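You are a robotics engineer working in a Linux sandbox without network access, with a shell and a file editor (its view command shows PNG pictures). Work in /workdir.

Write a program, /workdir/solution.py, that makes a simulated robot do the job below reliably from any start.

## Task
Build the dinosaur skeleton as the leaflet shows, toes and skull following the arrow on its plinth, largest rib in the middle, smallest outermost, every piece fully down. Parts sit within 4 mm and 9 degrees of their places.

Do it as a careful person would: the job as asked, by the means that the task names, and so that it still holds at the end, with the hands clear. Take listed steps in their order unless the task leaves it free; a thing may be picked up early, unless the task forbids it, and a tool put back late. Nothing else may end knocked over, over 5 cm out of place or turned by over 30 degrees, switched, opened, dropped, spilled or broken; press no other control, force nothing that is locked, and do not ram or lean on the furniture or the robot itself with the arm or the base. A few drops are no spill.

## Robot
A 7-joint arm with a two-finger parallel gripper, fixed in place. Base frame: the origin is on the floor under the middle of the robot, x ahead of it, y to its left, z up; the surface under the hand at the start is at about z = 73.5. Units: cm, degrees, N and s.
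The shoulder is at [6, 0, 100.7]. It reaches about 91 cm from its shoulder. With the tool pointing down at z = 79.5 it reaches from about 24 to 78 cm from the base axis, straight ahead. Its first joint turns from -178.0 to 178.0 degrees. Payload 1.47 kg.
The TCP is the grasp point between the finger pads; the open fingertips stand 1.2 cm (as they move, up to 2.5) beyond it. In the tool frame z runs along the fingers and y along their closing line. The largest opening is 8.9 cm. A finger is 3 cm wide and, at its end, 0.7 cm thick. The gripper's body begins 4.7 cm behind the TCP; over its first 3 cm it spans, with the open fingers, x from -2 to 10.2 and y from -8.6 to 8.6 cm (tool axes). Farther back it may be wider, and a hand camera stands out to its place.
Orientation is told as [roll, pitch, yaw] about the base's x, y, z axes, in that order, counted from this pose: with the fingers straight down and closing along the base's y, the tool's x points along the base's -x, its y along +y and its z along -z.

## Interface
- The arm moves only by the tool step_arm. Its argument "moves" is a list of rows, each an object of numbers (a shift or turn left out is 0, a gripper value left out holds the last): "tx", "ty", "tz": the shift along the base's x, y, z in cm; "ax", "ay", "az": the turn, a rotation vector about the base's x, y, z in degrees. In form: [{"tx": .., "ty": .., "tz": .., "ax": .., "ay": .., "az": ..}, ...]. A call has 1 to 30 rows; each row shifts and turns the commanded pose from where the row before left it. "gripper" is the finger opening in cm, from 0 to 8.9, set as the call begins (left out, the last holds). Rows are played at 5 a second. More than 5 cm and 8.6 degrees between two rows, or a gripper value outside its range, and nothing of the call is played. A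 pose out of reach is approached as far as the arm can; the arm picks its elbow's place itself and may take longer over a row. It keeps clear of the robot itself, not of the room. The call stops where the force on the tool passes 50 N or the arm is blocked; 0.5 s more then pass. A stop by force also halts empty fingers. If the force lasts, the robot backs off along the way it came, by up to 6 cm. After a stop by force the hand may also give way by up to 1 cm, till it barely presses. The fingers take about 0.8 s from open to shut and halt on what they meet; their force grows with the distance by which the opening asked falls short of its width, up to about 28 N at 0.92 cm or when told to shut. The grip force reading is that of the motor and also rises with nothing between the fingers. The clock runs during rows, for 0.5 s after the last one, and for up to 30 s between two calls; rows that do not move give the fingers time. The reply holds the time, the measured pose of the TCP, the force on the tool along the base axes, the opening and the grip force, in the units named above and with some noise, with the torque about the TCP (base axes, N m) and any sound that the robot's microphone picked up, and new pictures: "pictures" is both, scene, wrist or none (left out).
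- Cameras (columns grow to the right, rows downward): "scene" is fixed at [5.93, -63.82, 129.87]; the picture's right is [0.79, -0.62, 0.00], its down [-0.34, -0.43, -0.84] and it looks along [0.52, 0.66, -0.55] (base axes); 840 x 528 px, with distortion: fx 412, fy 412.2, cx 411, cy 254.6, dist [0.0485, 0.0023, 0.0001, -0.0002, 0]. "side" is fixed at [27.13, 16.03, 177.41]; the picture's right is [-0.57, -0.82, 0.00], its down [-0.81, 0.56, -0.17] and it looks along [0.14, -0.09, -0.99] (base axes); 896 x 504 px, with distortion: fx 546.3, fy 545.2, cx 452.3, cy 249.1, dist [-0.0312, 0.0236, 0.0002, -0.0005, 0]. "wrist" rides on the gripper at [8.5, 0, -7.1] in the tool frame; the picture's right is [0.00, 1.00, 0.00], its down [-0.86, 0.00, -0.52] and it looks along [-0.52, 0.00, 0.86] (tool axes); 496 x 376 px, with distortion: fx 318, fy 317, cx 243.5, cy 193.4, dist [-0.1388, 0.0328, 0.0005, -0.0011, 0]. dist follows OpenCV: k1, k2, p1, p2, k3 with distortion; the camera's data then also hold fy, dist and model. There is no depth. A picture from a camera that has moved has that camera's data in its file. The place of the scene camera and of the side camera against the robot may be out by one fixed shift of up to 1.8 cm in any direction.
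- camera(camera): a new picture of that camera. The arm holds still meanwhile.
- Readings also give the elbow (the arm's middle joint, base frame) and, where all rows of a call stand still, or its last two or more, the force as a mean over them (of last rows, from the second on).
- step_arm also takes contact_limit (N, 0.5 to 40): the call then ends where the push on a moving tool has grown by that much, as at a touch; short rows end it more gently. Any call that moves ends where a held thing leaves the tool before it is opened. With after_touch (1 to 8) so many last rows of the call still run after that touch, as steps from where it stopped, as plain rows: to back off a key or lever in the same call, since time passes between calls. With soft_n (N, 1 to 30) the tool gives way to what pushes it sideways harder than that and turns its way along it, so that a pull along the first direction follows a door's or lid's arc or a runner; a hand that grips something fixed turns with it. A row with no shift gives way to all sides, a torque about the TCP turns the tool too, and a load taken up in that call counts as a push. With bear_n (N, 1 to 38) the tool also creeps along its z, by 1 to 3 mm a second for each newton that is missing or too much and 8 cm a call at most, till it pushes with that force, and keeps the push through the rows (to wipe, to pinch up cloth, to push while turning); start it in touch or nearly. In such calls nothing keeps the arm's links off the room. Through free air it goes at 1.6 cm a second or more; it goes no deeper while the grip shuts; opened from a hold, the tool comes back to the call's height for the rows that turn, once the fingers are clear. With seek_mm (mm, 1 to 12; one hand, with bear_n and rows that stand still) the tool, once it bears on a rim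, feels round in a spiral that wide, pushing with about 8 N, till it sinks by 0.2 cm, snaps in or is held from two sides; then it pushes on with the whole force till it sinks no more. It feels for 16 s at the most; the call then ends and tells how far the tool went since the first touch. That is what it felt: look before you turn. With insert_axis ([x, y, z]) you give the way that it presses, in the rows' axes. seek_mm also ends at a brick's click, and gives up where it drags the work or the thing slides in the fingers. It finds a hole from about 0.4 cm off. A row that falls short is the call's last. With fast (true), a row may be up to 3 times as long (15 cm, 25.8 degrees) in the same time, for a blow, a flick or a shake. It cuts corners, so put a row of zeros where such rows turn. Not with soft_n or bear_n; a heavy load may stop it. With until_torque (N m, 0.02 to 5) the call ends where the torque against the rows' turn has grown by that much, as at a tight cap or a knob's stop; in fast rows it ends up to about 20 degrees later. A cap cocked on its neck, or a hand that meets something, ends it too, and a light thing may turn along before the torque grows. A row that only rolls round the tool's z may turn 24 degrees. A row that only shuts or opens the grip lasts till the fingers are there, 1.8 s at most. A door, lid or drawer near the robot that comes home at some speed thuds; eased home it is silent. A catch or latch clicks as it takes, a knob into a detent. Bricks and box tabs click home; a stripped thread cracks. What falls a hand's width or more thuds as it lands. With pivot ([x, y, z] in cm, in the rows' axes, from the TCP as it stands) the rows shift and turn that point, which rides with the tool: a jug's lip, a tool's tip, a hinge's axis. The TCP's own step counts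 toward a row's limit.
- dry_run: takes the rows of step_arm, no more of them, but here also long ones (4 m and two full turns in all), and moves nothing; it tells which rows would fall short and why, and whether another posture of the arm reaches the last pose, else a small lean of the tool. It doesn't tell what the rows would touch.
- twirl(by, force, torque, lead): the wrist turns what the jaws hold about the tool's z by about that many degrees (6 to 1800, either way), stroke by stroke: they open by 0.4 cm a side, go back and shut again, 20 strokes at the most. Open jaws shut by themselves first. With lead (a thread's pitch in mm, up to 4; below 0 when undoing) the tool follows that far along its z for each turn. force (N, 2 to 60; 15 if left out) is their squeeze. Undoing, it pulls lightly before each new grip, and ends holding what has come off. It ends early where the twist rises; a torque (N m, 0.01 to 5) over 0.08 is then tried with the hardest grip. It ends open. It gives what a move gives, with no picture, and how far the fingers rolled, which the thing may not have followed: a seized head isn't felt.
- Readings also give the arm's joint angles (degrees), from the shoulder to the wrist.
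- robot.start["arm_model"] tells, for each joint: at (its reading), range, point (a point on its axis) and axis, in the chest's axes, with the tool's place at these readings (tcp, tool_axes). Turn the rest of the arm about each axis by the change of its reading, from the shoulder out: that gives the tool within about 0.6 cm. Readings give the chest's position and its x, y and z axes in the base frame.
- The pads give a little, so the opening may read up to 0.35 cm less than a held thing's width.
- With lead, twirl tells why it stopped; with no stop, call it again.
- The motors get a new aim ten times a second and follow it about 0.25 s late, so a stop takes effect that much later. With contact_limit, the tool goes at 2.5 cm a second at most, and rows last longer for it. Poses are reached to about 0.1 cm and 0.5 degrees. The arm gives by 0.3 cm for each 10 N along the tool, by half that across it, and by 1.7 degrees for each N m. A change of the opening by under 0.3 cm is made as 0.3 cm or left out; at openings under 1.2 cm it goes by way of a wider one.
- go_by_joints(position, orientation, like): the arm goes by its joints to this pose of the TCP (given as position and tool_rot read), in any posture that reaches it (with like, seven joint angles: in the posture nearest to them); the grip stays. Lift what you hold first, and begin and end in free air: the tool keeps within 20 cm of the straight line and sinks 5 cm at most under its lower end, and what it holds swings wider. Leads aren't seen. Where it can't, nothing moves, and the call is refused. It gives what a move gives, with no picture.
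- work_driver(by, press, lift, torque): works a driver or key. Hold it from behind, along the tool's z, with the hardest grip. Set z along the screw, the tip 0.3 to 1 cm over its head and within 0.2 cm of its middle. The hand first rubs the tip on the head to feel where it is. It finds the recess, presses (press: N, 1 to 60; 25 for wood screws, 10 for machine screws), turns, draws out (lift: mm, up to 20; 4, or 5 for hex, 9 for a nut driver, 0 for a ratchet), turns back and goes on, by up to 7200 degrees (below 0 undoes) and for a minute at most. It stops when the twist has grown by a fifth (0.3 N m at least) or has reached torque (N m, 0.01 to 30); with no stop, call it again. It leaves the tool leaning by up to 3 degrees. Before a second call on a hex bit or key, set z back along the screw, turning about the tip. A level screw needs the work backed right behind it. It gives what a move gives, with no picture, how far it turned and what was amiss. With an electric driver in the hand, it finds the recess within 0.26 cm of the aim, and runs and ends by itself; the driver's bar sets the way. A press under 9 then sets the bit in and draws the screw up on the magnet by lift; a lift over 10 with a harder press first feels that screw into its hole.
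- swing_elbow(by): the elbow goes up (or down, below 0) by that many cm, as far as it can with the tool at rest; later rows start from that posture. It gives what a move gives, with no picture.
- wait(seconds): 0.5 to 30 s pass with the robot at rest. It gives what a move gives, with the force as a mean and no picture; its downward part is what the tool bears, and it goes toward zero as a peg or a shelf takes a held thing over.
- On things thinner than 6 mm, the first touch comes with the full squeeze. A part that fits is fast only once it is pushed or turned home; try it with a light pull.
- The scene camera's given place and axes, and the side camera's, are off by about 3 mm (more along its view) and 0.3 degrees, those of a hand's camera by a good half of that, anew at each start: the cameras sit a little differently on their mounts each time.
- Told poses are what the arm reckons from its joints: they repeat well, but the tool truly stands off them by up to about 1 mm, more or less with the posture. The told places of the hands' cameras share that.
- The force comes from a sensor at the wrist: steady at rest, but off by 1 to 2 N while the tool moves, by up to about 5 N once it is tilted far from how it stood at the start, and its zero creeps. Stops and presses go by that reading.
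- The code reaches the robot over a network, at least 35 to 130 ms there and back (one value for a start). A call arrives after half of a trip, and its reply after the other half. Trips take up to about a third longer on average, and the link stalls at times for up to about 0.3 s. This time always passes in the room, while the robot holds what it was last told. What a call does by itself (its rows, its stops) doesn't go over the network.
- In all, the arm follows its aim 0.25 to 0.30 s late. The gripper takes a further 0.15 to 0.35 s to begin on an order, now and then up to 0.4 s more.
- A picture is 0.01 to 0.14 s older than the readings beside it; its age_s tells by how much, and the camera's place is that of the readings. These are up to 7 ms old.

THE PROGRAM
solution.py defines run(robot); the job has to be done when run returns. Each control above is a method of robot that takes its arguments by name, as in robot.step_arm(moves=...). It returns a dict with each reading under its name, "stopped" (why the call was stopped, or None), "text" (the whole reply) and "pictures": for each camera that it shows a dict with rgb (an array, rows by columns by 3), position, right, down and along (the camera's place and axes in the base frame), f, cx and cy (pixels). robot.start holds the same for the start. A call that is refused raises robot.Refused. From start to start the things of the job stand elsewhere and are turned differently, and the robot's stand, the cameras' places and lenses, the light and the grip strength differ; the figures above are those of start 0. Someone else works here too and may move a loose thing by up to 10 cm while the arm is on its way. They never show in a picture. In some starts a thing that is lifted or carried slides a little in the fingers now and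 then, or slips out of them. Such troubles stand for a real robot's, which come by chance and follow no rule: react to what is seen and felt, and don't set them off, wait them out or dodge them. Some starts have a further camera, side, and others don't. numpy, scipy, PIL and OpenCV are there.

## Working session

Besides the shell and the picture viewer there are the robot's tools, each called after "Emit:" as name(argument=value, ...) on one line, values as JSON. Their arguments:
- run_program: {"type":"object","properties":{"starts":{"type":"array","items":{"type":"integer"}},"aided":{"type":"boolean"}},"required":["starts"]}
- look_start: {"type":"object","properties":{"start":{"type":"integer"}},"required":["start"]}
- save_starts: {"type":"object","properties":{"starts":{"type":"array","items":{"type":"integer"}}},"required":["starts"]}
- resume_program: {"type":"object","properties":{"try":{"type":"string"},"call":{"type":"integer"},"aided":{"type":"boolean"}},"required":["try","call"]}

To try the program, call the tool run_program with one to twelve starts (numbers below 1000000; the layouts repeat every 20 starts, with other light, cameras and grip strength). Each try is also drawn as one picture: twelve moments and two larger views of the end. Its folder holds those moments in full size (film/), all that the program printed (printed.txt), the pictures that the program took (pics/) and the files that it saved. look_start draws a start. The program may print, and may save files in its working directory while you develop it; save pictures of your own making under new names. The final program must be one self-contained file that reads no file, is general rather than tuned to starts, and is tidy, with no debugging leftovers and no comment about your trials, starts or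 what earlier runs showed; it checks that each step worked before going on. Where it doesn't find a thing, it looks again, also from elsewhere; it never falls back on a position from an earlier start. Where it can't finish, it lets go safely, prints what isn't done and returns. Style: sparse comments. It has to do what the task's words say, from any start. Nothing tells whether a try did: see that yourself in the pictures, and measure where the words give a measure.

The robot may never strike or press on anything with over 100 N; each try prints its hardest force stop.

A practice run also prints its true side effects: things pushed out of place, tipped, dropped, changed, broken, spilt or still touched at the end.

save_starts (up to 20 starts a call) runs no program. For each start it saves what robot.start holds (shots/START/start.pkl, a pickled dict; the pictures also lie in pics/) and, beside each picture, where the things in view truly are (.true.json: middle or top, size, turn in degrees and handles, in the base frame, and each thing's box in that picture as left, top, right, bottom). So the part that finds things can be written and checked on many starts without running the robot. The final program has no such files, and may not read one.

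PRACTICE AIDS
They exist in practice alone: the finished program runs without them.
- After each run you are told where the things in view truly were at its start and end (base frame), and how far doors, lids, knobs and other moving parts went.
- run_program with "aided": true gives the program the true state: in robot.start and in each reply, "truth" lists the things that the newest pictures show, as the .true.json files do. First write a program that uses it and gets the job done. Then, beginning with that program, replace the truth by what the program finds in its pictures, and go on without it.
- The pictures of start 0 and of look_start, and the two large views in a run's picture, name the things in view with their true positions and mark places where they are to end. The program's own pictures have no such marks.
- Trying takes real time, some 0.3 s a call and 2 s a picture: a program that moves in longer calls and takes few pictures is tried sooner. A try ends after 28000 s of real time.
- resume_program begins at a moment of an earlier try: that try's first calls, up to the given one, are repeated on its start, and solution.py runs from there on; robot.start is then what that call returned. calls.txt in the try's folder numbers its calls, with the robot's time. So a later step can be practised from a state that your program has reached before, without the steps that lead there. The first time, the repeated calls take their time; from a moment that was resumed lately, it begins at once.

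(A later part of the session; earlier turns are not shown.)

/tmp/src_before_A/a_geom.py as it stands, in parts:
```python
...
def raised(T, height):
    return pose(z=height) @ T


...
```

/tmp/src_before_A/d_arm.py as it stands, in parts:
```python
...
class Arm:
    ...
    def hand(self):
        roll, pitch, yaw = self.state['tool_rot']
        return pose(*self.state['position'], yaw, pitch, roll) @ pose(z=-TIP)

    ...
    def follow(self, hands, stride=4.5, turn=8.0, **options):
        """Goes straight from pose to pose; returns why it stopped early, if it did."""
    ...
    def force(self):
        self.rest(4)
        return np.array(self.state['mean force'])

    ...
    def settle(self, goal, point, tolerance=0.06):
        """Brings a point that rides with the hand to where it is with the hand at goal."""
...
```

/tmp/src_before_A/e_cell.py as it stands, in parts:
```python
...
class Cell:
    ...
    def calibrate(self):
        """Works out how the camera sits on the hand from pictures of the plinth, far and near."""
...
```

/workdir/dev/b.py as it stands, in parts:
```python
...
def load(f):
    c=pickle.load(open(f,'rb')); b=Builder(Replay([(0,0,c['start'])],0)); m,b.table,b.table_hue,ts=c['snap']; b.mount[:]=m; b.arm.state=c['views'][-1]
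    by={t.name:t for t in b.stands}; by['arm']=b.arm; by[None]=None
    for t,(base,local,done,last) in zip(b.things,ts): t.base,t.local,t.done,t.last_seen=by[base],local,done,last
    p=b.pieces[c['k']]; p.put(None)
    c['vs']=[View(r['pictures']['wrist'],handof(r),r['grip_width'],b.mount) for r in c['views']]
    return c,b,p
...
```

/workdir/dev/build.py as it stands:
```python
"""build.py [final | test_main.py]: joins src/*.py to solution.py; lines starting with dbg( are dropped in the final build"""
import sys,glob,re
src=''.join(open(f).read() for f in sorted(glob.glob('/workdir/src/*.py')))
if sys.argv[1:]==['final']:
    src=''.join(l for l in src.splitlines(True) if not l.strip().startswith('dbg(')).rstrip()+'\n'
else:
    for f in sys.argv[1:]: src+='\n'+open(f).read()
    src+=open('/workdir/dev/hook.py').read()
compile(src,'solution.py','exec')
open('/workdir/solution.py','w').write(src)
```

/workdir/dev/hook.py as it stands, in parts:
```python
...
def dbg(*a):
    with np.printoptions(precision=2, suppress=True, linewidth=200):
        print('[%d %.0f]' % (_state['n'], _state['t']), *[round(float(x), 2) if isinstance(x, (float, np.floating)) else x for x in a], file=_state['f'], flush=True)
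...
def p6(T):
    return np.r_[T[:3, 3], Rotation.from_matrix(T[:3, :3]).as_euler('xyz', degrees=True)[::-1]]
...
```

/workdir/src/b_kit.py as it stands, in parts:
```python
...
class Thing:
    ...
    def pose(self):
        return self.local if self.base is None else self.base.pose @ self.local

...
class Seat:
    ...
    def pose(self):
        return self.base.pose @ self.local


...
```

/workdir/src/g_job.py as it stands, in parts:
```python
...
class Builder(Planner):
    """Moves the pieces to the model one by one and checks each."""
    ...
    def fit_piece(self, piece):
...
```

```bash
cd /workdir && python3 - <<'E'
import pickle,numpy as np
L=pickle.load(open('runs/040_start520/rec.pkl','rb'))
for i in list(range(40,66))+list(range(150,165)):
    n,k,r=L[i]
    mv=k.get('moves',[]); s=np.round(np.sum([[m.get(a,0) for a in ('tx','ty','tz','ax','ay','az')] for m in mv],0),2)
    print(i,len(mv),s,k.get('contact_limit'),r['position'],r['tool_rot'],r['ft_force'],np.round(r['joint angles']).astype(int),(r['stopped'] or '')[:90])
print(L[43][2]['text'][:900])
E
```

```text
40 3 [-0.02  1.99  0.17  0.4   0.01  0.06] None [32.73, -0.77, 88.87] [-0.1, 0.0, -178.4] [-0.3, -0.7, 0.1] [ 21 -39 -23 162 -17  56  10] 
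41 11 [-0.03  0.02 -5.2  -0.1  -0.1   0.06] 3 [32.7, -0.78, 83.66] [-0.1, 0.0, -178.4] [0.1, -0.9, 0.0] [ 20 -31 -26 167 -19  43  10] 
42 12 [ 0.    0.   -2.29  0.    0.    0.  ] 10 [32.75, -0.79, 82.53] [-0.1, 0.0, -178.4] [-0.4, -0.4, 0.7] [ 20 -28 -26 167 -19  40  10] stopped in row 10: the force on the tool changed by as much as was asked; the commanded po
43 6 [ 0.    0.   -1.16  0.    0.    0.  ] 10 [32.77, -0.79, 82.44] [-0.1, 0.0, -178.4] [-0.3, -0.6, -0.3] [ 20 -28 -26 167 -19  40  10] stopped in row 4: the force on the tool changed by as much as was asked; the commanded pos
44 1 [0.  0.  0.5 0.  0.  0. ] None [32.72, -0.78, 82.93] [-0.1, 0.0, -178.3] [-0.9, -0.5, -0.2] [ 20 -29 -26 167 -18  41  10] 
45 1 [0.12 0.02 0.01 0.   0.   0.  ] None [32.81, -0.7, 82.93] [-0.1, 0.0, -178.3] [-0.7, -0.7, -0.2] [ 20 -29 -26 167 -18  41  10] 
46 1 [ 0.03 -0.06  0.01  0.    0.    0.  ] None [32.89, -0.78, 82.94] [-0.1, 0.0, -178.4] [-0.5, -0.5, -0.1] [ 20 -29 -26 167 -18  41  10] 
47 8 [ 0.    0.   -1.57  0.    0.    0.  ] 10 [32.87, -0.83, 82.51] [-0.2, 0.0, -178.4] [-0.5, -0.2, -0.1] [ 20 -28 -26 167 -18  40  10] stopped in row 6: the force on the tool changed by as much as was asked; the commanded pos
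48 6 [ 0.    0.   -1.14  0.    0.    0.  ] 10 [32.9, -0.84, 82.46] [-0.2, 0.0, -178.4] [0.0, -0.4, 0.1] [ 20 -28 -26 167 -18  40  10] stopped in row 4: the force on the tool changed by as much as was asked; the commanded pos
49 1 [0.  0.  0.5 0.  0.  0. ] None [32.89, -0.81, 83.01] [-0.1, 0.1, -178.3] [0.4, -0.6, -0.1] [ 20 -29 -26 167 -18  41  10] 
50 1 [-0.31  0.05 -0.05  0.    0.    0.  ] None [32.57, -0.74, 82.95] [-0.1, 0.0, -178.4] [-0.3, -0.8, -0.2] [ 20 -29 -25 167 -18  41  10] 
51 8 [ 0.    0.   -1.58  0.    0.    0.  ] 10 [32.85, -0.8, 82.39] [-0.2, 0.3, -178.4] [-0.2, -0.3, 0.0] [ 20 -28 -26 168 -18  39  10] stopped in row 7: the force on the tool changed by as much as was asked; the commanded pos
52 6 [ 0.    0.   -1.02  0.    0.    0.  ] 10 [33.03, -0.8, 82.26] [-0.4, 0.7, -178.4] [0.1, -0.2, 1.2] [ 20 -27 -26 168 -18  38   9] stopped in row 6: the force on the tool changed by as much as was asked; the commanded pos
53 1 [0.  0.  0.5 0.  0.  0. ] None [32.83, -0.82, 82.76] [-0.3, 0.7, -178.4] [-0.1, -0.9, -0.2] [ 20 -29 -25 168 -18  40  10] 
54 8 [-0.13 -1.93  6.11 -0.32  0.59  0.06] None [32.7, -2.73, 88.84] [0.0, -0.4, -178.4] [-0.1, -0.6, -0.1] [ 17 -38 -24 161 -18  56   7] 
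55 1 [0. 0. 0. 0. 0. 0.] None [32.7, -2.72, 88.83] [0.0, -0.3, -178.4] [-0.1, -0.6, -0.1] [ 17 -38 -24 161 -18  56   7] 
56 3 [-0.01  1.97 -0.11  0.01 -0.4   0.09] None [32.71, -0.73, 88.73] [0.3, 0.0, -178.4] [-0.4, -0.6, 0.2] [ 19 -38 -21 162 -16  55  10] 
57 11 [-0.02 -0.02 -5.21  0.3  -0.09  0.09] 3 [32.67, -0.75, 83.5] [0.0, 0.2, -178.4] [-0.2, -1.1, 0.4] [ 19 -30 -24 167 -17  42   9] 
58 12 [ 0.    0.   -2.28  0.    0.    0.  ] 10 [32.91, -0.72, 82.23] [0.1, 0.5, -178.3] [1.3, -1.6, 1.1] [ 19 -27 -24 168 -18  38   9] stopped in row 11: the force on the tool changed by as much as was asked; the commanded po
59 6 [ 0.    0.   -1.01  0.    0.    0.  ] 10 [32.91, -0.74, 82.2] [-0.1, 0.7, -178.4] [1.2, -0.8, 2.1] [ 19 -27 -24 168 -17  38   9] stopped in row 5: the force on the tool changed by as much as was asked; the commanded pos
60 1 [0.  0.  0.5 0.  0.  0. ] None [32.68, -0.73, 82.61] [-0.1, 0.5, -178.4] [-0.3, -0.6, -0.1] [ 18 -29 -24 168 -17  39   9] 
61 1 [ 0.2  -0.03  0.09  0.    0.    0.  ] None [32.88, -0.73, 82.77] [-0.1, 0.5, -178.4] [-0.5, -0.5, 0.2] [ 18 -28 -24 167 -17  40   9] 
62 8 [ 0.    0.   -1.55  0.    0.    0.  ] 10 [33.34, -0.75, 81.97] [-0.1, 1.0, -178.4] [-0.3, -1.0, 1.2] [ 19 -26 -24 167 -17  36   9] stopped in row 8: the force on the tool changed by as much as was asked; the commanded pos
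63 4 [ 0.    0.   -0.75  0.    0.    0.  ] 10 [33.7, -0.78, 81.72] [-0.3, 1.4, -178.4] [1.7, 0.0, 9.8] [ 19 -24 -25 167 -17  35   8] 
64 5 [0. 0. 0. 0. 0. 0.] None [33.69, -0.78, 81.74] [-0.3, 1.4, -178.5] [-0.4, -0.9, 0.2] [ 19 -25 -25 167 -17  35   8] 
65 6 [0.   0.   5.94 0.   0.   0.  ] None [33.3, -0.78, 87.18] [-0.3, 1.0, -178.5] [-0.7, -0.6, 0.2] [ 18 -36 -21 164 -16  50   9] 
150 3 [-0.01  1.9  -0.22  0.01 -0.2  -0.24] None [32.65, -0.82, 88.47] [0.0, -0.2, -178.1] [-0.5, 0.0, 0.2] [-24 -38  23 162  17  56 -18] 
151 11 [ 0.03 -0.01 -5.22  0.01 -0.2  -0.24] 3 [32.67, -0.84, 83.3] [0.0, 0.3, -178.6] [-0.6, -0.3, 0.6] [-24 -30  26 167  19  42 -17] 
152 12 [ 0.    0.   -2.35  0.    0.    0.  ] 10 [32.73, -0.88, 82.22] [0.0, 0.3, -178.6] [-0.3, -0.2, 0.6] [-24 -28  26 168  19  39 -17] stopped in row 9: the force on the tool changed by as much as was asked; the commanded pos
153 7 [ 0.    0.   -1.27  0.    0.    0.  ] 10 [32.72, -0.86, 82.18] [0.0, 0.3, -178.6] [-0.8, -0.3, 0.7] [-24 -28  26 168  19  39 -17] stopped in row 4: the force on the tool changed by as much as was asked; the commanded pos
154 1 [0.  0.  0.5 0.  0.  0. ] None [32.65, -0.8, 82.72] [0.0, 0.3, -178.6] [-0.3, -0.4, -0.1] [-24 -29  26 168  19  40 -17] 
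155 1 [ 0.12 -0.03 -0.04  0.    0.    0.  ] None [32.77, -0.89, 82.59] [0.0, 0.3, -178.6] [-0.5, -0.5, 0.2] [-24 -28  26 167  19  40 -17] 
156 1 [-0.    0.06  0.09  0.    0.    0.  ] None [32.82, -0.81, 82.72] [0.0, 0.3, -178.5] [-0.4, -0.5, 0.3] [-24 -29  26 167  19  40 -17] 
157 1 [-0.05 -0.02 -0.04  0.    0.    0.  ] None [32.74, -0.9, 82.73] [0.0, 0.3, -178.6] [-0.5, -0.3, 0.0] [-24 -29  26 167  19  40 -17] 
158 1 [ 0.03  0.07 -0.05  0.    0.    0.  ] None [32.73, -0.73, 82.59] [0.0, 0.3, -178.5] [-0.5, -0.7, 0.2] [-24 -29  26 168  19  40 -17] 
159 9 [ 0.    0.   -1.64  0.    0.    0.  ] 10 [32.77, -0.8, 82.19] [0.0, 0.3, -178.6] [-0.7, -0.3, 1.7] [-24 -28  26 168  19  39 -17] stopped in row 6: the force on the tool changed by as much as was asked; the commanded pos
160 7 [ 0.    0.   -1.24  0.    0.    0.  ] 10 [32.8, -0.81, 82.16] [0.0, 0.3, -178.6] [-0.1, -0.4, 0.4] [-24 -28  26 168  19  39 -17] stopped in row 4: the force on the tool changed by as much as was asked; the commanded pos
161 1 [0.  0.  0.5 0.  0.  0. ] None [32.77, -0.77, 82.66] [0.0, 0.3, -178.6] [-0.1, -0.6, 0.5] [-24 -29  26 167  19  40 -17] 
162 1 [-0.24 -0.07  0.    0.    0.    0.  ] None [32.53, -0.88, 82.65] [0.0, 0.3, -178.6] [-0.4, -0.8, 0.4] [-24 -29  26 168  19  40 -17] 
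163 9 [ 0.   0.  -1.7  0.   0.   0. ] 10 [32.67, -0.83, 81.18] [0.0, 0.7, -178.5] [1.3, -0.6, 5.6] [-24 -26  26 169  19  35 -17] 
164 5 [0. 0. 0. 0. 0. 0.] None [32.66, -0.83, 81.18] [0.0, 0.8, -178.5] [-0.1, -0.7, 0.9] [-24 -26  26 169  19  35 -17] 
time_s: 88.3
position: [32.77, -0.79, 82.44]
tool_rot: [-0.1, 0.0, -178.4]
ft_force: [-0.3, -0.6, -0.3]
torque: [0.07, -0.04, 0.0]
grip_width: 0.48
grasp_force: 26.6
joint angles: [20.4, -27.9, -26.1, 167.3, -18.6, 39.6, 9.9]
elbow: [-2.11, -5.5, 128.8]
joints allow a turn about the tool's z of: [220.0, -220.0]
chest position: [0.0, 0.01, 100.71]
chest axes: [[1.0, 0.0, 0.0], [0.0, 1.0, 0.0], [0.0, 0.0, 1.0]]
stopped in row 4: the force on the tool changed by as much as was asked; the commanded pose now lies on the row's line, as far along as the tool got
```

```bash
cd /workdir; python3 - <<'E'
import pickle,numpy as np,glob
for f in sorted(glob.glob('runs/0[234]*_start*/rec.pkl')):
    if f[5:8] not in ('037','040','022','023','021','020'): continue
    try: L=pickle.load(open(f,'rb'))
    except Exception as e: continue
    Q=np.array([r['joint angles']+r['position'] for n,k,r in L if not isinstance(r,str)])
    i=Q[:,3].argmax(); m=L[0][2]['arm_model']
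    print(f[5:17],i,np.round(Q[i],1).tolist(), (Q[:,3]>164).sum(), np.round(L[0][2]['chest position'],1).tolist())
print(m)
E
```

```text
020_start203 29 [13.8, -25.4, 2.5, 167.6, -69.6, 18.6, -83.5, 39.8, 8.8, 86.6] 3 [-0.0, 0.0, 100.7]
020_start208 27 [87.9, -21.9, -34.3, 164.1, 58.7, 0.8, 99.6, 30.5, 29.9, 86.9] 5 [0.0, -0.0, 100.7]
020_start209 349 [19.8, -36.4, -51.2, 175.2, 50.8, 40.7, -131.8, 33.1, 5.8, 85.8] 36 [0.0, 0.0, 100.7]
020_start210 66 [31.5, -32.7, 1.3, 160.8, 48.9, 43.0, 86.6, 30.1, 25.4, 92.9] 0 [0.0, -0.0, 100.7]
020_start211 115 [-5.4, -31.5, 6.9, 173.8, 6.1, 37.8, 39.8, 29.8, -0.0, 81.3] 25 [0.0, 0.0, 100.7]
020_start212 353 [19.6, -24.7, 18.2, 168.1, -103.1, 22.3, 126.9, 36.4, 17.1, 86.0] 3 [-0.0, -0.0, 100.7]
021_start211 394 [-17.5, -60.8, 20.0, 175.6, 18.8, 65.0, -61.4, 25.2, -0.4, 86.8] 59 [0.0, 0.0, 100.7]
021_start213 409 [55.0, -30.9, 2.3, 155.5, -22.9, 49.5, -54.1, 28.5, 24.4, 92.7] 0 [-0.0, 0.0, 100.7]
021_start214 255 [-21.2, -70.4, -68.6, 181.0, -83.5, 40.8, 120.7, 24.4, -22.0, 85.7] 10 [0.0, 0.0, 100.7]
021_start215 531 [56.1, -27.4, -15.7, 167.3, 43.5, 44.4, 107.4, 19.4, 25.7, 85.6] 4 [0.0, -0.0, 100.7]
021_start216 1260 [-49.2, -61.1, 0.5, 176.5, 83.1, 22.4, -100.8, 30.3, -24.3, 100.4] 6 [0.0, -0.0, 100.7]
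021_start217 801 [19.7, -37.9, -6.7, 155.5, 36.2, 46.9, 101.6, 38.1, 16.2, 98.9] 0 [0.0, -0.0, 100.7]
022_start203 47 [40.0, -10.5, -26.5, 156.5, -8.5, 33.2, -122.8, 38.0, 8.5, 81.2] 0 [-0.0, 0.0, 100.7]
022_start211 103 [1.2, -22.2, -8.4, 165.3, 5.9, 46.4, 33.6, 30.1, -0.4, 81.6] 8 [0.0, 0.0, 100.7]
022_start214 72 [33.3, -24.8, -49.2, 162.9, -31.0, 37.6, 18.7, 34.8, -5.0, 81.3] 0 [0.0, 0.0, 100.7]
022_start216 292 [-20.7, -20.9, -11.3, 163.7, 58.0, 34.3, 111.3, 38.1, -10.6, 85.5] 0 [0.0, -0.0, 100.7]
023_start216 280 [-44.3, -7.9, -1.9, 156.2, 0.3, 31.5, -50.8, 29.3, -24.0, 80.7] 0 [0.0, -0.0, 100.7]
023_start303 408 [43.2, -47.2, 0.3, 159.6, -39.2, 59.5, -93.4, 34.8, 12.1, 98.9] 0 [0.0, -0.0, 100.7]
023_start308 462 [53.3, -39.6, -25.1, 154.5, 21.5, 45.2, 107.5, 32.8, 23.8, 98.9] 0 [0.0, -0.0, 100.7]
023_start309 93 [10.5, -27.9, -13.1, 171.2, -10.0, 36.7, -52.0, 31.1, 0.1, 81.3] 18 [-0.0, -0.0, 100.7]
023_start310 55 [33.6, -3.9, 18.2, 147.2, -74.8, 15.9, -80.9, 34.0, 35.8, 86.7] 0 [0.0, -0.0, 100.7]
023_start311 351 [-10.6, -52.3, 27.9, 171.8, 14.8, 67.6, -47.5, 23.6, 1.8, 85.8] 46 [-0.0, 0.0, 100.7]
023_start312 357 [38.2, -25.4, 18.9, 160.4, 11.8, 44.2, -96.4, 22.6, 24.6, 85.5] 0 [-0.0, -0.0, 100.7]
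023_start313 405 [71.9, -32.4, 1.8, 152.1, -40.5, 45.0, -100.5, 24.3, 33.8, 98.9] 0 [0.0, 0.0, 100.7]
023_start314 499 [5.5, -33.3, -4.9, 168.5, 5.6, 63.2, 110.4, 23.4, 3.0, 83.6] 4 [0.0, 0.0, 100.7]
023_start315 395 [71.0, -36.6, 18.8, 152.9, -28.8, 51.3, -96.1, 15.7, 33.8, 98.8] 0 [-0.0, -0.0, 100.7]
023_start318 134 [62.1, -13.6, 2.7, 138.4, -12.8, 37.7, -100.6, 27.3, 40.3, 96.1] 0 [-0.0, 0.0, 100.7]
023_start319 393 [-13.9, -46.2, 15.6, 158.8, 12.2, 66.6, -0.2, 31.2, 1.5, 93.5] 0 [-0.0, -0.0, 100.7]
037_start500 85 [26.7, -23.2, -16.7, 167.9, -10.9, 34.7, 18.7, 32.4, 6.0, 81.3] 32 [0.0, -0.0, 100.7]
037_start501 346 [55.5, -21.9, -19.6, 164.3, 49.1, 38.1, 109.2, 24.9, 25.7, 85.0] 2 [0.0, 0.0, 100.7]
037_start502 524 [-3.5, -54.0, -65.5, 181.3, -49.2, -0.4, 168.0, 36.5, -14.7, 93.1] 27 [0.0, -0.0, 100.7]
037_start503 75 [39.9, -11.2, -26.3, 156.8, -8.6, 33.5, -122.0, 37.8, 8.6, 81.4] 0 [-0.0, 0.0, 100.7]
037_start504 574 [38.0, -15.6, -8.6, 157.4, -3.7, 38.2, 77.3, 33.8, 16.0, 83.5] 0 [0.0, 0.0, 100.7]
037_start505 458 [60.4, -19.5, -4.4, 170.0, -148.2, 33.0, -11.9, 28.9, 28.3, 85.3] 7 [-0.0, 0.0, 100.7]
037_start506 1005 [63.5, -14.8, -0.8, 155.1, -65.2, 25.7, -81.5, 27.7, 34.4, 88.3] 0 [-0.0, -0.0, 100.7]
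037_start507 475 [4.8, -17.5, -9.3, 148.7, 47.5, 39.7, 84.4, 47.0, 4.8, 93.0] 0 [-0.0, 0.0, 100.7]
037_start508 500 [41.7, -39.4, -12.8, 156.1, 30.6, 46.6, 104.2, 31.9, 24.0, 98.9] 0 [-0.0, 0.0, 100.7]
037_start509 90 [10.3, -28.5, -12.6, 171.6, -10.0, 36.8, -51.3, 31.0, 0.2, 81.3] 24 [-0.0, 0.0, 100.7]
037_start510 215 [16.6, -13.3, -2.0, 145.5, 51.9, 36.9, 86.1, 46.2, 17.7, 92.9] 0 [-0.0, -0.0, 100.7]
037_start511 91 [-6.4, -32.6, 9.0, 174.1, 7.6, 38.5, 39.7, 29.6, 0.1, 81.4] 43 [0.0, -0.0, 100.7]
040_start512 329 [46.2, -25.7, 11.1, 160.6, 7.0, 44.7, -92.9, 22.2, 24.7, 85.9] 0 [0.0, -0.0, 100.7]
040_start513 139 [21.8, -15.9, -7.1, 172.1, 118.9, 50.4, -146.8, 34.4, 21.0, 85.5] 7 [0.0, 0.0, 100.7]
040_start514 27 [-8.7, -19.8, 14.4, 163.5, -58.4, 31.5, -112.4, 39.9, -4.0, 85.1] 0 [0.0, -0.0, 100.7]
040_start515 588 [82.4, -40.9, 6.2, 156.8, -36.2, 51.2, -98.5, 16.4, 32.6, 99.0] 0 [0.0, 0.0, 100.7]
040_start516 271 [-44.5, -7.6, -1.6, 155.6, -0.4, 32.1, -50.0, 29.4, -24.2, 80.8] 0 [-0.0, 0.0, 100.7]
040_start517 16 [29.7, -6.2, -3.3, 150.0, 67.9, 29.4, 69.4, 41.1, 23.2, 85.8] 0 [-0.0, 0.0, 100.7]
040_start518 433 [49.1, -29.6, -29.0, 155.6, 30.4, 44.3, 84.8, 34.4, 21.1, 92.9] 0 [-0.0, -0.0, 100.7]
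040_start519 418 [-14.1, -46.9, 15.7, 158.3, 12.5, 67.8, -0.7, 31.1, 1.6, 94.0] 0 [-0.0, -0.0, 100.7]
040_start520 164 [-23.5, -25.7, 26.3, 168.8, 19.4, 35.3, -16.8, 32.7, -0.8, 81.2] 50 [0.0, 0.0, 100.7]
040_start521 199 [46.0, -29.7, -6.3, 147.4, 37.7, 48.8, 98.6, 29.8, 31.3, 100.4] 0 [0.0, 0.0, 100.7]
040_start525 254 [34.6, -35.1, -1.0, 159.8, 2.3, 35.7, -97.5, 35.2, 20.0, 93.9] 0 [0.0, 0.0, 100.7]
040_start526 203 [45.1, -10.1, 3.2, 135.9, 23.3, 43.4, 114.6, 32.6, 36.6, 94.6] 0 [0.0, -0.0, 100.7]
{'at': [63.35, -35.12, -30.52, 130.3, -17.19, 81.35, -139.69], 'range': [[-175.0, 175.0], [-116.0, 118.0], [-175.0, 175.0], [-3.0, 181.0], [-175.0, 175.0], [-95.0, 178.0], [-175.0, 175.0]], 'point': [[6.0, 0.0, 0.0], [6.0, 0.0, 0.0], [-1.56, -15.07, 23.97], [2.48, -12.95, 26.57], [30.64, 7.92, 28.71], [30.64, 7.92, 28.71], [36.43, 12.83, 19.01]], 'axis': [[0.0, 0.0, 1.0], [-0.8938, 0.4485, 0.0], [-0.258, -0.5142, 0.818], [-0.5837, 0.7576, 0.2921], [0.754, 0.6392, -0.1511], [-0.6467, 0.7628, 0.0], [-0.0005, -0.0004, -1.0]], 'slides': [False, False, False, False, False, False, False], 'tcp': [36.43, 12.82, 4.03], 'tool_axes': [[-1.0, 0.0003, 0.0005], [0.0003, 1.0, -0.0004], [-0.0005, -0.0004, -1.0]]}
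```

```bash
cd /workdir && python3 - <<'E'
import pickle,numpy as np,glob,re
# leg insertions: number of 'down' probes per leg, with max lateral drift
num=lambda s:[float(x) for x in re.findall(r'-?\d+\.\d*(?:e-?\d+)?',s)]
for f in sorted(glob.glob('runs/0[234]*_start*/log.txt')):
    if f[5:8] not in ('037','040','022','023'): continue
    out=[];on=False
    for l in open(f):
        if '=====' in l:
            on='leg' in l
            if on: out.append('#')
        elif on and ' down' in l and 'put' not in l:
            v=num(l.split(']',1)[1]); 
            out.append('%.2f/%.2f/z%.2f'%(v[1],v[2],v[3]) if v[3]>0.4 or abs(v[1])>0.2 or abs(v[2])>.2 else 'ok')
    s=' '.join(out)
    if 'z' in s: print(f[5:17],s[:250])
E
```

```text
022_start211 # 0.04/0.05/z0.79 ok # ok # ok # ok
022_start214 # ok # -0.12/0.01/z0.86 ok # ok # ok
023_start303 # -0.01/-0.08/z0.96 -0.11/-0.04/z0.97 ok # ok # ok # -0.09/-0.04/z0.83 -0.20/-0.07/z0.88 ok
023_start310 # 0.01/0.02/z0.86 -0.02/0.03/z0.87 ok # ok # -0.01/0.03/z0.92 -0.10/0.04/z0.99 ok # ok
023_start312 # 0.03/0.05/z0.79 ok # 0.02/0.01/z0.75 ok # 0.10/0.03/z0.74 ok # 0.05/-0.04/z0.71 ok
023_start313 # ok # ok # 0.06/-0.03/z0.77 ok # ok
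037_start500 # -0.11/-0.02/z0.78 ok # 0.01/-0.02/z0.66 ok # -0.06/-0.04/z0.80 -0.08/-0.06/z0.72 ok # ok
037_start501 # ok # 0.01/0.07/z1.22 -0.12/0.07/z1.32 ok # ok # ok
037_start504 # ok # ok # 0.06/-0.05/z1.52 -0.04/-0.07/z1.52 0.19/-0.02/z1.56 ok # 0.02/-0.04/z1.63 -0.05/-0.01/z1.62 0.13/-0.05/z1.59 0.08/-0.02/z1.71 0.10/-0.06/z1.83 ok
037_start505 # ok # ok # -0.02/0.07/z0.94 -0.10/0.10/z1.06 ok # ok # #
037_start509 # ok # ok # ok # 0.09/-0.05/z0.91 ok
037_start510 # ok # -0.05/0.04/z0.88 ok # -0.13/0.04/z0.97 ok # ok
037_start511 # ok # ok # ok # 0.10/0.03/z0.96 ok
040_start514 # ok # ok # -0.10/0.01/z0.97 ok # ok
040_start515 # ok # -0.07/-0.04/z0.87 -0.13/0.00/z0.78 ok # -0.05/-0.03/z0.89 -0.22/-0.02/z0.88 0.01/0.03/z0.87 -1.41/-0.02/z0.49 ok # -0.08/-0.02/z0.85 ok
040_start517 # ok # ok # ok # 0.00/0.05/z0.82 -0.07/0.02/z0.83 ok
040_start520 # -0.05/0.03/z0.77 -0.18/0.07/z0.79 -0.40/0.01/z0.59 -0.30/-0.01/z0.68 -1.17/0.02/z0.20 -0.07/0.03/z0.93 -0.16/-0.02/z0.91 ok # ok # ok # -0.05/-0.01/z0.86 -0.23/0.01/z0.92 ok
040_start525 # -0.11/0.06/z0.61 ok # -0.04/0.03/z0.61 ok # ok # ok
040_start526 # -0.07/0.07/z0.65 ok # -0.11/0.06/z0.56 -0.12/0.05/z0.56 0.15/0.03/z0.78 -0.02/0.06/z0.63 ok # -0.08/0.02/z0.50 # -0.04/0.09/z0.61 ok
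```

```bash
cd /workdir && cat dev/p.py; ls runs/040_start520/film | head -30; python3 dev/p.py 040_start520 39-71
```

```text
"""p.py RUN i j k ... : mosaic of the wrist pictures of those calls -> /tmp/p.png"""
exec(open('/workdir/dev/r.py').read())
L=rec(sys.argv[1]); ids=[]
for a in sys.argv[2:]:
    ids+=[i for i in range(int(a.split('-')[0]),min(len(L),int(a.split('-')[-1])+1)) if not isinstance(L[i][2],str) and L[i][2].get('pictures',{}).get('wrist')]
mosaic([label(gam(L[i][2]['pictures']['wrist']['rgb']),i) for i in ids],min(3,len(ids)) if len(ids)!=4 else 2,'/tmp/p.png')
00_0s.png
01_43s.png
02_87s.png
03_126s.png
04_179s.png
05_264s.png
06_414s.png
07_572s.png
08_748s.png
09_875s.png
10_1024s.png
11_1161s.png
```

```bash
cd /workdir && grep -n "" runs/040_start515/log.txt | sed -n 26,75p | cut -c1-150; python3 - <<'E'
import pickle,numpy as np,re
L=pickle.load(open('runs/040_start515/rec.pkl','rb'))
j=[int(l[1:].split()[0]) for l in open('runs/040_start515/log.txt') if '-1.41' in l and 'down' in l][0]
for i in range(j-19,j+3):
    n,k,r=L[i]
    mv=k.get('moves',[]); s=np.round(np.sum([[m.get(a,0) for a in ('tx','ty','tz')] for m in mv],0),2)
    print(i,len(mv),s,k.get('contact_limit'),r['position'],r['tool_rot'],r['ft_force'],r['torque'],r['grip_width'],np.round(r['joint angles']).astype(int),(r['stopped'] or '')[:30])
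E
```

```text
26:[81 164]   inspect 0.83 [-0.   -0.    0.04  0.51 -0.16 -0.13] thin leg True
27:[81 164] ===== thick leg
28:[81 164]   choose 12 0.27 after 0.02 grip [0.  0.  4.6 0.  0.  0. ] 0.5 0.0 lean 0.0
29:[86 177]   track leg rack 0.93 [ 0.02 -0.01  0.06  0.02]
30:[89 182]   gripped 0.48 [ 0.02  0.02 -0.02  0.09 -0.5  -0.  ] [0. 0. 1.]
31:[92 190]   track plinth 1.0 [-0.02  0.02  0.03 -0.01]
32:[92 190]   in hand 0 0 [ 0.    0.02 -0.09]
33:[96 198]   down -0.3 [-0.05 -0.03  0.89  0.1  -0.1   0.  ] True
34:[100 203]   down -0.3 [-0.22 -0.02  0.88  0.1  -0.1   0.  ] True
35:[104 208]   down -0.3 [ 0.01  0.03  0.87  0.1  -0.    0.  ] True
36:[107 212]   track plinth 1.0 [ 0.   -0.01  0.    0.01]
37:[107 212]   in hand 0 0 [-0.   -0.01  0.16]
38:[112 223]   down -0.3 [-1.41 -0.02  0.49  0.09  1.9  -0.1 ] False
39:[120 239]   track plinth 0.97 [ 0.01 -0.    0.01 -0.01]
40:[120 239]   inspect 0.09 [ 0.17 -0.01  0.06 -0.75  1.56 -0.84] thick leg False
41:[128 256]   track plinth 0.96 [-0.01  0.   -0.01 -0.11]
42:[128 256]   inspect 0.08 [ 0.2  -0.15  0.18  0.13  1.45  0.99] thick leg False
43:[133 272]   pressed thick leg 0.02
44:[142 290]   track plinth 0.96 [ 0.   -0.    0.03  0.02]
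45:[142 290]   inspect 0.09 [ 0.24 -0.16  0.29 -0.19  1.88  0.92] thick leg False
46:[154 316]   locate [0.81 0.81 0.31 0.08] [  32.95   40.03   77.99   50.24  -70.88 -178.51]
47:[162 342]   locate [0.83 0.83 0.83 0.07] [ 32.96  40.09  78.02  52.45 -70.82 178.98]
48:[162 342]   choose 175 5.03 after 4.01 grip [ -0.61   0.     5.13 180.    75.   180.  ] 0.5 1.02 lean 4.19
49:[162 342]   parking 4 [  0.   -83.09   0.  ] [ 48.46  41.74  74.62 -60.   -83.09  -0.  ] 0.72
50:[169 364]   gripped 0.48 [ 0.03  0.01  0.02 -0.06 -0.02  0.06] [0. 0. 1.]
51:[169 364]   draw out [0. 0. 1.] 0.0
52:[170 368] TROUBLE thick leg it slipped out of the fingers
53:[185 400]   locate [ 0.88  0.88 -0.29] [ 44.28  39.39  74.57 -80.16 -82.97  -2.12]
54:[193 421]   locate [ 0.96  0.96  0.96 -0.22] [ 44.31  39.4   74.57 -85.35 -82.91   3.09]
55:[193 421]   choose 226 3.62 after 2.42 grip [-0.55  0.    6.51  0.   45.    0.  ] 0.5 1.09 lean 36.1
56:[193 421]   parking 5 [0. 0. 0.] [ 36.99  58.01  73.57 -60.     0.     0.  ] 4.76
57:[198 439]   gripped 0.52 [ 0.   -0.05 -0.04  0.    0.21  0.1 ] [0. 0. 1.]
58:[198 439]   draw out [0. 0. 1.] 0.0
59:[201 451]   put down [ 0.09 -0.02 -0.03  0.25 -0.33 -0.14]
60:[206 461] REFUSED go_by_joints it found no way there; nothing moved
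61:[216 483]   locate [0.97 0.97 0.97] [ 36.98  57.96  73.54 -60.    -0.02   0.06]
62:[228 512]   locate [0.82 0.82 0.82] [ 36.99  57.94  73.54 -60.38  -0.28   0.  ]
63:[228 512]   choose 304 1.02 after 0.02 grip [0.  0.  4.6 0.  0.  0. ] 0.5 0.0 lean 0.0
64:[233 530]   gripped 0.52 [ 0.03 -0.09 -0.01  0.08 -0.2  -0.3 ] [0. 0. 1.]
65:[233 530]   draw out [0. 0. 1.] 0.0
66:[235 535]   track plinth 1.0 [-0.    0.04  0.02  0.05]
67:[235 535]   in hand 0 0 [ 0.    0.03 -0.15]
68:[239 544]   down -0.3 [ 0.01  0.03 -0.15  0.12  0.1   0.4 ] False
69:[247 561]   track plinth 1.0 [ 0.01 -0.02  0.02 -0.03]
70:[247 561]   inspect 0.79 [ 0.    0.03 -0.    0.29 -0.08  0.02] thick leg True
71:[247 561] ===== thick leg
72:[247 561]   choose 12 1.33 after 0.0 grip [0.02 0.   6.   0.   0.   0.  ] 0.5 0.92 lean 0.0
73:[252 574]   track leg rack 0.97 [ 0.04 -0.    0.03 -0.  ]
74:[256 580]   gripped 0.52 [ 0.07 -0.03 -0.01 -0.13  0.1   0.4 ] [0. 0. 1.]
75:[259 587]   track plinth 0.97 [-0.04  0.02  0.    0.08]
93 3 [ 1.66 -1.13  0.14] None [34.0, 41.34, 88.75] [0.0, -0.7, -128.2] [0.0, 0.3, 0.0] [-0.04, 0.0, 0.0] 0.48 [ 49  11   7 117  -2  53   5] 
94 11 [-0.01  0.   -5.21] 3 [34.01, 41.38, 83.55] [0.0, -0.7, -128.2] [0.1, 0.3, 0.3] [-0.04, 0.02, 0.01] 0.48 [ 49  16   7 120  -3  45   6] 
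95 12 [ 0.    0.   -2.31] 10 [34.0, 41.4, 82.42] [0.0, -0.7, -128.2] [-0.4, -0.4, 0.4] [-0.05, 0.04, 0.0] 0.48 [ 49  18   7 120  -3  44   6] stopped in row 10: the force o
96 6 [ 0.    0.   -1.18] 10 [34.01, 41.41, 82.43] [0.0, -0.6, -128.3] [0.2, 0.6, -0.2] [-0.08, 0.04, 0.0] 0.48 [ 49  18   7 120  -3  43   6] stopped in row 4: the force on
97 1 [0.  0.  0.5] None [33.99, 41.36, 82.91] [0.0, -0.6, -128.3] [0.1, 0.1, 0.4] [-0.01, 0.02, -0.01] 0.48 [ 49  17   7 120  -3  44   6] 
98 1 [0.09 0.09 0.02] None [34.06, 41.49, 82.94] [0.0, -0.6, -128.2] [0.0, 0.5, 0.1] [-0.06, 0.0, 0.0] 0.48 [ 49  17   7 120  -3  44   6] 
99 9 [ 0.   0.  -1.7] 10 [34.08, 41.5, 82.4] [0.0, -0.7, -128.3] [0.0, 0.2, 0.3] [-0.08, 0.04, 0.0] 0.48 [ 49  18   7 120  -3  44   6] stopped in row 7: the force on
100 6 [ 0.    0.   -1.16] 10 [34.12, 41.54, 82.42] [0.0, -0.6, -128.3] [0.0, 0.4, 0.2] [-0.06, 0.01, 0.0] 0.48 [ 49  18   8 120  -3  44   6] stopped in row 4: the force on
101 1 [0.  0.  0.5] None [34.08, 41.52, 82.9] [0.0, -0.6, -128.3] [-0.1, 0.5, 0.0] [-0.07, -0.01, 0.0] 0.48 [ 49  17   8 120  -3  44   6] 
102 1 [-0.15 -0.26  0.02] None [33.91, 41.21, 82.91] [0.0, -0.6, -128.3] [0.2, 0.2, -0.1] [-0.02, 0.04, 0.0] 0.48 [ 49  17   8 120  -3  44   6] 
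103 9 [ 0.    0.   -1.67] 10 [33.99, 41.31, 82.46] [0.0, -0.6, -128.3] [0.4, 0.9, 0.6] [-0.08, 0.04, 0.0] 0.48 [ 48  17   8 120  -3  43   6] stopped in row 8: the force on
104 7 [ 0.    0.   -1.22] 10 [34.01, 41.32, 82.41] [0.0, -0.5, -128.3] [0.3, 0.9, 1.4] [0.03, 0.02, -0.01] 0.48 [ 48  17   8 120  -3  43   6] stopped in row 6: the force on
105 1 [0.  0.  0.5] None [33.93, 41.15, 82.92] [0.0, -0.7, -128.3] [0.2, 0.2, -0.1] [-0.02, 0.04, -0.01] 0.48 [ 48  16   8 120  -3  44   6] 
106 8 [-1.54  1.39  5.82] None [32.39, 42.58, 88.72] [0.0, -0.3, -128.2] [0.0, 0.1, 0.0] [-0.01, 0.0, 0.0] 0.48 [ 49  11   9 117  -2  52   8] 
107 1 [0. 0. 0.] None [32.42, 42.57, 88.74] [0.0, -0.2, -128.2] [0.0, 0.1, -0.1] [-0.01, 0.01, 0.0] 0.48 [ 49  11   9 117  -2  52   8] 
108 3 [ 1.57 -1.22 -0.15] None [34.02, 41.39, 88.52] [0.1, -0.8, -128.7] [0.0, 0.3, 0.0] [-0.04, 0.0, 0.0] 0.48 [ 48  12   9 117  -2  53   6] 
109 11 [-0.03 -0.04 -5.13] 3 [33.99, 41.32, 83.35] [0.0, -0.4, -128.2] [0.1, 0.2, -0.1] [-0.01, 0.02, 0.01] 0.48 [ 48  16   8 120  -3  44   7] 
110 12 [ 0.    0.   -2.26] 10 [34.21, 41.61, 82.29] [0.0, 0.2, -128.3] [0.0, -0.2, 1.9] [-0.05, 0.03, 0.0] 0.48 [ 48  18   8 120  -4  42   7] stopped in row 11: the force o
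111 7 [ 0.   0.  -1.2] 10 [34.47, 41.94, 82.1] [0.0, 0.8, -128.3] [0.3, 0.4, 0.9] [0.0, -0.03, 0.01] 0.48 [ 48  18   8 120  -4  41   7] stopped in row 7: the force on
112 6 [ 0.    0.   -1.01] 10 [34.71, 42.28, 81.87] [-0.1, 1.4, -128.3] [1.4, 2.5, 10.0] [-0.08, 0.01, 0.0] 0.48 [ 48  19   8 120  -4  40   7] 
113 5 [0. 0. 0.] None [34.7, 42.27, 81.9] [-0.1, 1.4, -128.3] [-0.1, 0.2, 0.1] [-0.03, -0.02, 0.0] 1.29 [ 48  19   8 120  -4  40   7] 
114 6 [0. 0. 6.] None [34.46, 41.89, 87.1] [0.0, 0.9, -128.4] [0.1, 0.3, 0.1] [-0.04, 0.02, 0.0] 1.29 [ 47  13   9 118  -3  48   6] 
```

View /tmp/p.png

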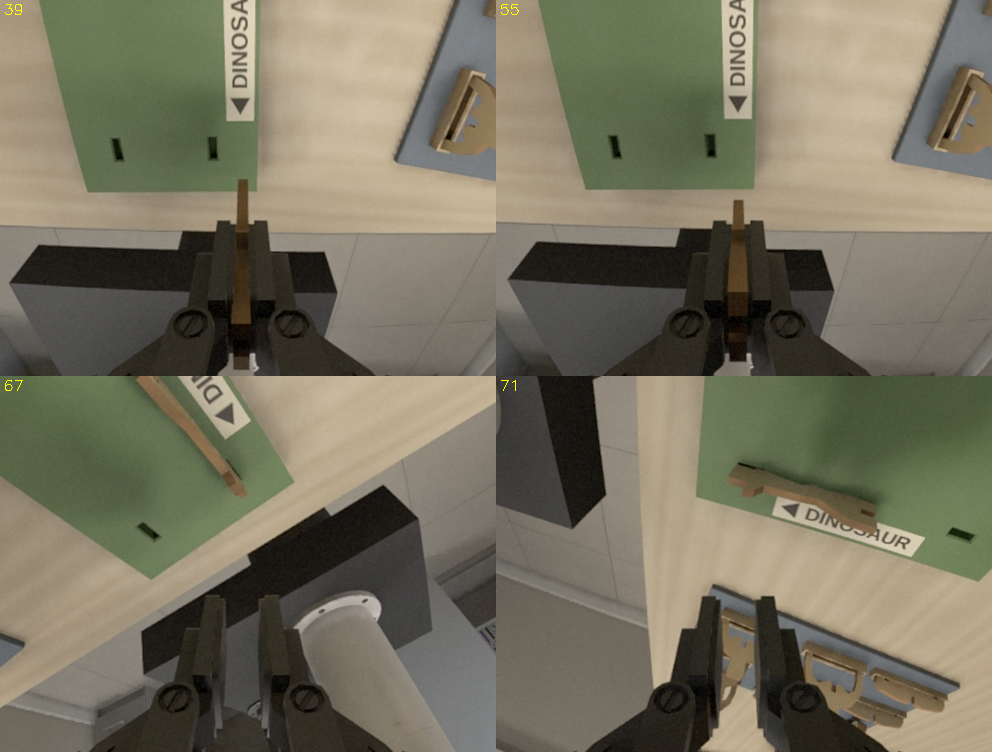

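```bash
cd /workdir && cat dev/t_probe.py; ls runs | grep "^02[4-7]"; for r in 024_start311 025_start312; do echo $r; head -70 runs/$r/log.txt | cut -c1-160 | tail -62; done 2>/dev/null | head -90
```

```text
def run(robot):
    arm = Arm.__new__(Arm); arm.robot, arm.state, arm.holding = robot, robot.start, False
    def show(tag):
        f = arm.force(); arm.rest(1, pictures='both')
        h = arm.hand[:3, 3]
        ts = [t for t in arm.state['truth'] if t['name'] == 'backbone' or (t['name'] in ('skull', 'tail bone') and norm(np.array(t['centre']) - h) < 2.6)]
        print(tag, np.round(f, 1), np.round(h, 2), [(t['name'][:4], t['centre'], t['yaw'], t['tilt'], t['foot_top_z']) for t in ts])
    show('at')
    arm.follow([raised(arm.hand, 0.3)], stride=0.2); show('up')
    arm.follow([raised(arm.hand, 2)], stride=0.5); show('out')
024_start311
025_start312
026_start309
026_start311
026_start312
026_start318
027_start309
027_start310
027_start312
027_start314
024_start311
[8 843] cpu 0.12
025_start312
[8 770] cpu 0.1
```

```bash
cd /workdir && cat > dev/t_win.py <<'E'
# test: the window in which a leg enters its slot
_low = Builder.lower_into
def _scan(self, piece, seat, offsets):
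    arm = self.arm; goal = seat @ inv(piece.local); lowest = piece.local[:3, 3]; R = seat[:3, :3]
    entry = raised(goal, 1.6)
    arm.follow([entry], stride=0.5)
    for x, y in [(x, 0) for x in (0, -0.08, 0.08, -0.16, 0.16, -0.26, 0.26)] + [(0, y) for y in (-0.1, 0.1, -0.2, 0.2)]:
        arm.settle(pose(*R @ [x, y, 0]) @ entry, lowest)
        start, f0, t0 = arm.hand, arm.force(), np.array(arm.state['torque']); e = p6(inv(seat) @ piece.pose)[:3]; prof = []
        for h in np.arange(1.3, 0.4, -0.12):
            arm.follow([raised(arm.hand, goal[2, 3] + h - arm.hand[2, 3])]); f = (arm.force() - f0) @ R; t = (np.array(arm.state['torque']) - t0) @ R
            prof.append(f[2])
            if f[2] > 4: break
        dbg('scan', x, y, 'entry', e, 'end', p6(inv(seat) @ piece.pose)[:3], 'F', f, 'T', t, np.round(prof, 1))
        arm.follow([raised(arm.hand, entry[2, 3] - arm.hand[2, 3])])
    return _low(self, piece, seat, offsets)
Builder.lower_into = _scan
def _b(self):
    self.calibrate()
    for p in self.pieces[0:3:2]:
        p.push = 5
        self.fit_piece(p)
Builder.build = _b
E
python3 dev/build.py dev/t_win.py
```

```text
(no output)
```

Emit:
run_program(starts=[515,520,526], aided=true)

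```text
start 515: the program ran to its end; ended at 1262 s after 1016 calls; force stops 0; side effects: none; picture: runs/041_start515/film.png
truly, at the start (base frame, cm): dinosaur plinth middle [27.0, 37.9, 74.5], turned 51.0 degrees; thin leg middle [4.7, 49.2, 78.8], turned -49.0 degrees; thin leg middle [10.0, 53.8, 78.8], turned -49.0 degrees; thick leg middle [15.4, 58.3, 78.8], turned -49.0 degrees; thick leg middle [20.7, 62.9, 78.8], turned -49.0 degrees; cross bar middle [56.5, 28.3, 75.6], turned -51.0 degrees; cross bar middle [60.9, 22.8, 75.6], turned -51.0 degrees; backbone middle [7.0, 62.2, 81.2], turned -139.0 degrees; small rib middle [41.0, 16.0, 77.6], turned -51.0 degrees; medium rib middle [49.8, 5.0, 78.1], turned -51.0 degrees; large rib middle [53.2, 16.7, 78.7], turned -51.0 degrees; medium rib middle [48.8, 22.2, 78.1], turned -51.0 degrees; small rib middle [45.4, 10.5, 77.6], turned -51.0 degrees; tail bone middle [55.6, 9.7, 76.1], turned -51.0 degrees; tail bone middle [60.7, 13.8, 76.1], turned -51.0 degrees; skull middle [65.8, 18.6, 77.0], turned -51.0 degrees
truly, at the end (base frame, cm): dinosaur plinth middle [26.2, 37.1, 74.5], turned 50.0 degrees; thin leg middle [24.1, 29.4, 78.8], turned 50.0 degrees; thin leg middle [10.0, 53.8, 78.8], turned -49.0 degrees; thick leg middle [33.3, 40.2, 78.8], turned 50.0 degrees; thick leg middle [20.7, 62.9, 78.8], turned -49.0 degrees; cross bar middle [56.5, 28.3, 75.6], turned -51.0 degrees; cross bar middle [60.9, 22.8, 75.6], turned -51.0 degrees; backbone middle [7.0, 62.2, 81.2], turned -139.0 degrees; small rib middle [41.0, 16.0, 77.6], turned -51.0 degrees; medium rib middle [49.8, 5.0, 78.1], turned -51.0 degrees; large rib middle [53.2, 16.7, 78.7], turned -51.0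 degrees; medium rib middle [48.8, 22.2, 78.1], turned -51.0 degrees; small rib middle [45.4, 10.5, 77.6], turned -51.0 degrees; tail bone middle [55.6, 9.7, 76.1], turned -51.0 degrees; tail bone middle [60.7, 13.8, 76.1], turned -51.0 degrees; skull middle [65.8, 18.6, 77.0], turned -51.0 degrees
Trouble with the thick leg: it slipped out of the fingers.
Not in place: thin leg, thick leg, cross bar, cross bar, backbone, large rib, medium rib, medium rib, small rib, small rib, tail bone, tail bone, skull

start 520: the program ran to its end; ended at 948 s after 833 calls; force stops 0; side effects: none; picture: runs/041_start520/film.png
truly, at the start (base frame, cm): dinosaur plinth middle [39.3, 2.8, 74.5], turned 2.0 degrees; thin leg middle [33.6, 29.0, 78.8], turned -87.0 degrees; thin leg middle [40.6, 29.4, 78.8], turned -87.0 degrees; thick leg middle [47.6, 29.6, 78.8], turned -87.0 degrees; thick leg middle [54.6, 29.9, 78.8], turned -87.0 degrees; cross bar middle [55.3, -20.6, 75.6], turned -98.0 degrees; cross bar middle [54.4, -27.5, 75.6], turned -98.0 degrees; backbone middle [43.5, 37.8, 81.2], turned -177.0 degrees; small rib middle [35.6, -18.0, 77.6], turned -98.0 degrees; medium rib middle [33.8, -31.9, 78.1], turned -98.0 degrees; large rib middle [44.6, -26.2, 78.7], turned -98.0 degrees; medium rib middle [45.6, -19.3, 78.1], turned -98.0 degrees; small rib middle [34.7, -24.9, 77.6], turned -98.0 degrees; tail bone middle [41.2, -32.8, 76.1], turned -98.0 degrees; tail bone middle [47.7, -33.7, 76.1], turned -98.0 degrees; skull middle [54.7, -34.0, 77.0], turned -98.0 degrees
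truly, at the end (base frame, cm): dinosaur plinth middle [39.0, 2.7, 74.5], turned 1.0 degrees; thin leg middle [31.8, -0.8, 78.8], turned 1.0 degrees; thin leg middle [40.6, 29.4, 78.8], turned -87.0 degrees; thick leg middle [46.0, -0.5, 78.8], turned 1.0 degrees; thick leg middle [54.6, 29.9, 78.8], turned -87.0 degrees; cross bar middle [55.3, -20.6, 75.6], turned -98.0 degrees; cross bar middle [54.4, -27.5, 75.6], turned -98.0 degrees; backbone middle [43.5, 37.8, 81.2], turned -177.0 degrees; small rib middle [35.6, -18.0, 77.6], turned -98.0 degrees; medium rib middle [33.8, -31.9, 78.1], turned -98.0 degrees; large rib middle [44.6, -26.2, 78.7], turned -98.0 degrees; medium rib middle [45.6, -19.3, 78.1], turned -98.0 degrees; small rib middle [34.7, -24.9, 77.6], turned -98.0 degrees; tail bone middle [41.2, -32.8, 76.1], turned -98.0 degrees; tail bone middle [47.7, -33.7, 76.1], turned -98.0 degrees; skull middle [54.7, -34.0, 77.0], turned -98.0 degrees
Not in place: thin leg, thick leg, cross bar, cross bar, backbone, large rib, medium rib, medium rib, small rib, small rib, tail bone, tail bone, skull

start 526: the program ran to its end; ended at 2811 s after 2380 calls; force stops 0; side effects: none; picture: runs/041_start526/film.png
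truly, at the start (base frame, cm): dinosaur plinth middle [38.7, 36.2, 74.5], turned 158.0 degrees; thin leg middle [12.5, 50.6, 78.8], turned -47.0 degrees; thin leg middle [17.6, 55.3, 78.8], turned -47.0 degrees; thick leg middle [22.8, 59.9, 78.8], turned -47.0 degrees; thick leg middle [28.0, 64.7, 78.8], turned -47.0 degrees; cross bar middle [63.0, 27.7, 75.6], turned -52.0 degrees; cross bar middle [67.4, 22.2, 75.6], turned -52.0 degrees; backbone middle [14.4, 63.6, 81.2], turned -137.0 degrees; small rib middle [47.5, 15.5, 77.6], turned -52.0 degrees; medium rib middle [56.1, 4.4, 78.1], turned -52.0 degrees; large rib middle [59.7, 16.1, 78.7], turned -52.0 degrees; medium rib middle [55.3, 21.6, 78.1], turned -52.0 degrees; small rib middle [51.8, 9.9, 77.6], turned -52.0 degrees; tail bone middle [62.0, 9.1, 76.1], turned -52.0 degrees; tail bone middle [67.1, 13.1, 76.1], turned -52.0 degrees; skull middle [72.2, 17.9, 77.0], turned -52.0 degrees
truly, at the end (base frame, cm): dinosaur plinth middle [38.6, 35.6, 74.5], turned 159.0 degrees; thin leg middle [46.5, 36.1, 78.8], turned 159.0 degrees; thin leg middle [17.5, 55.2, 78.8], turned -47.0 degrees; thick leg middle [33.3, 41.3, 78.8], turned 158.0 degrees; thick leg middle [27.9, 64.6, 78.8], turned -47.0 degrees; cross bar middle [63.0, 27.7, 75.6], turned -52.0 degrees; cross bar middle [67.4, 22.2, 75.6], turned -52.0 degrees; backbone middle [14.3, 63.6, 81.2], turned -137.0 degrees; small rib middle [47.5, 15.5, 77.6], turned -52.0 degrees; medium rib middle [56.1, 4.4, 78.1], turned -52.0 degrees; large rib middle [59.7, 16.1, 78.7], turned -52.0 degrees; medium rib middle [55.3, 21.6, 78.1], turned -52.0 degrees; small rib middle [51.8, 9.9, 77.6], turned -52.0 degrees; tail bone middle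 [62.0, 9.1, 76.1], turned -52.0 degrees; tail bone middle [67.1, 13.1, 76.1], turned -52.0 degrees; skull middle [72.2, 17.9, 77.0], turned -52.0 degrees
Not in place: thin leg, thick leg, cross bar, cross bar, backbone, large rib, medium rib, medium rib, small rib, small rib, tail bone, tail bone, skull
```

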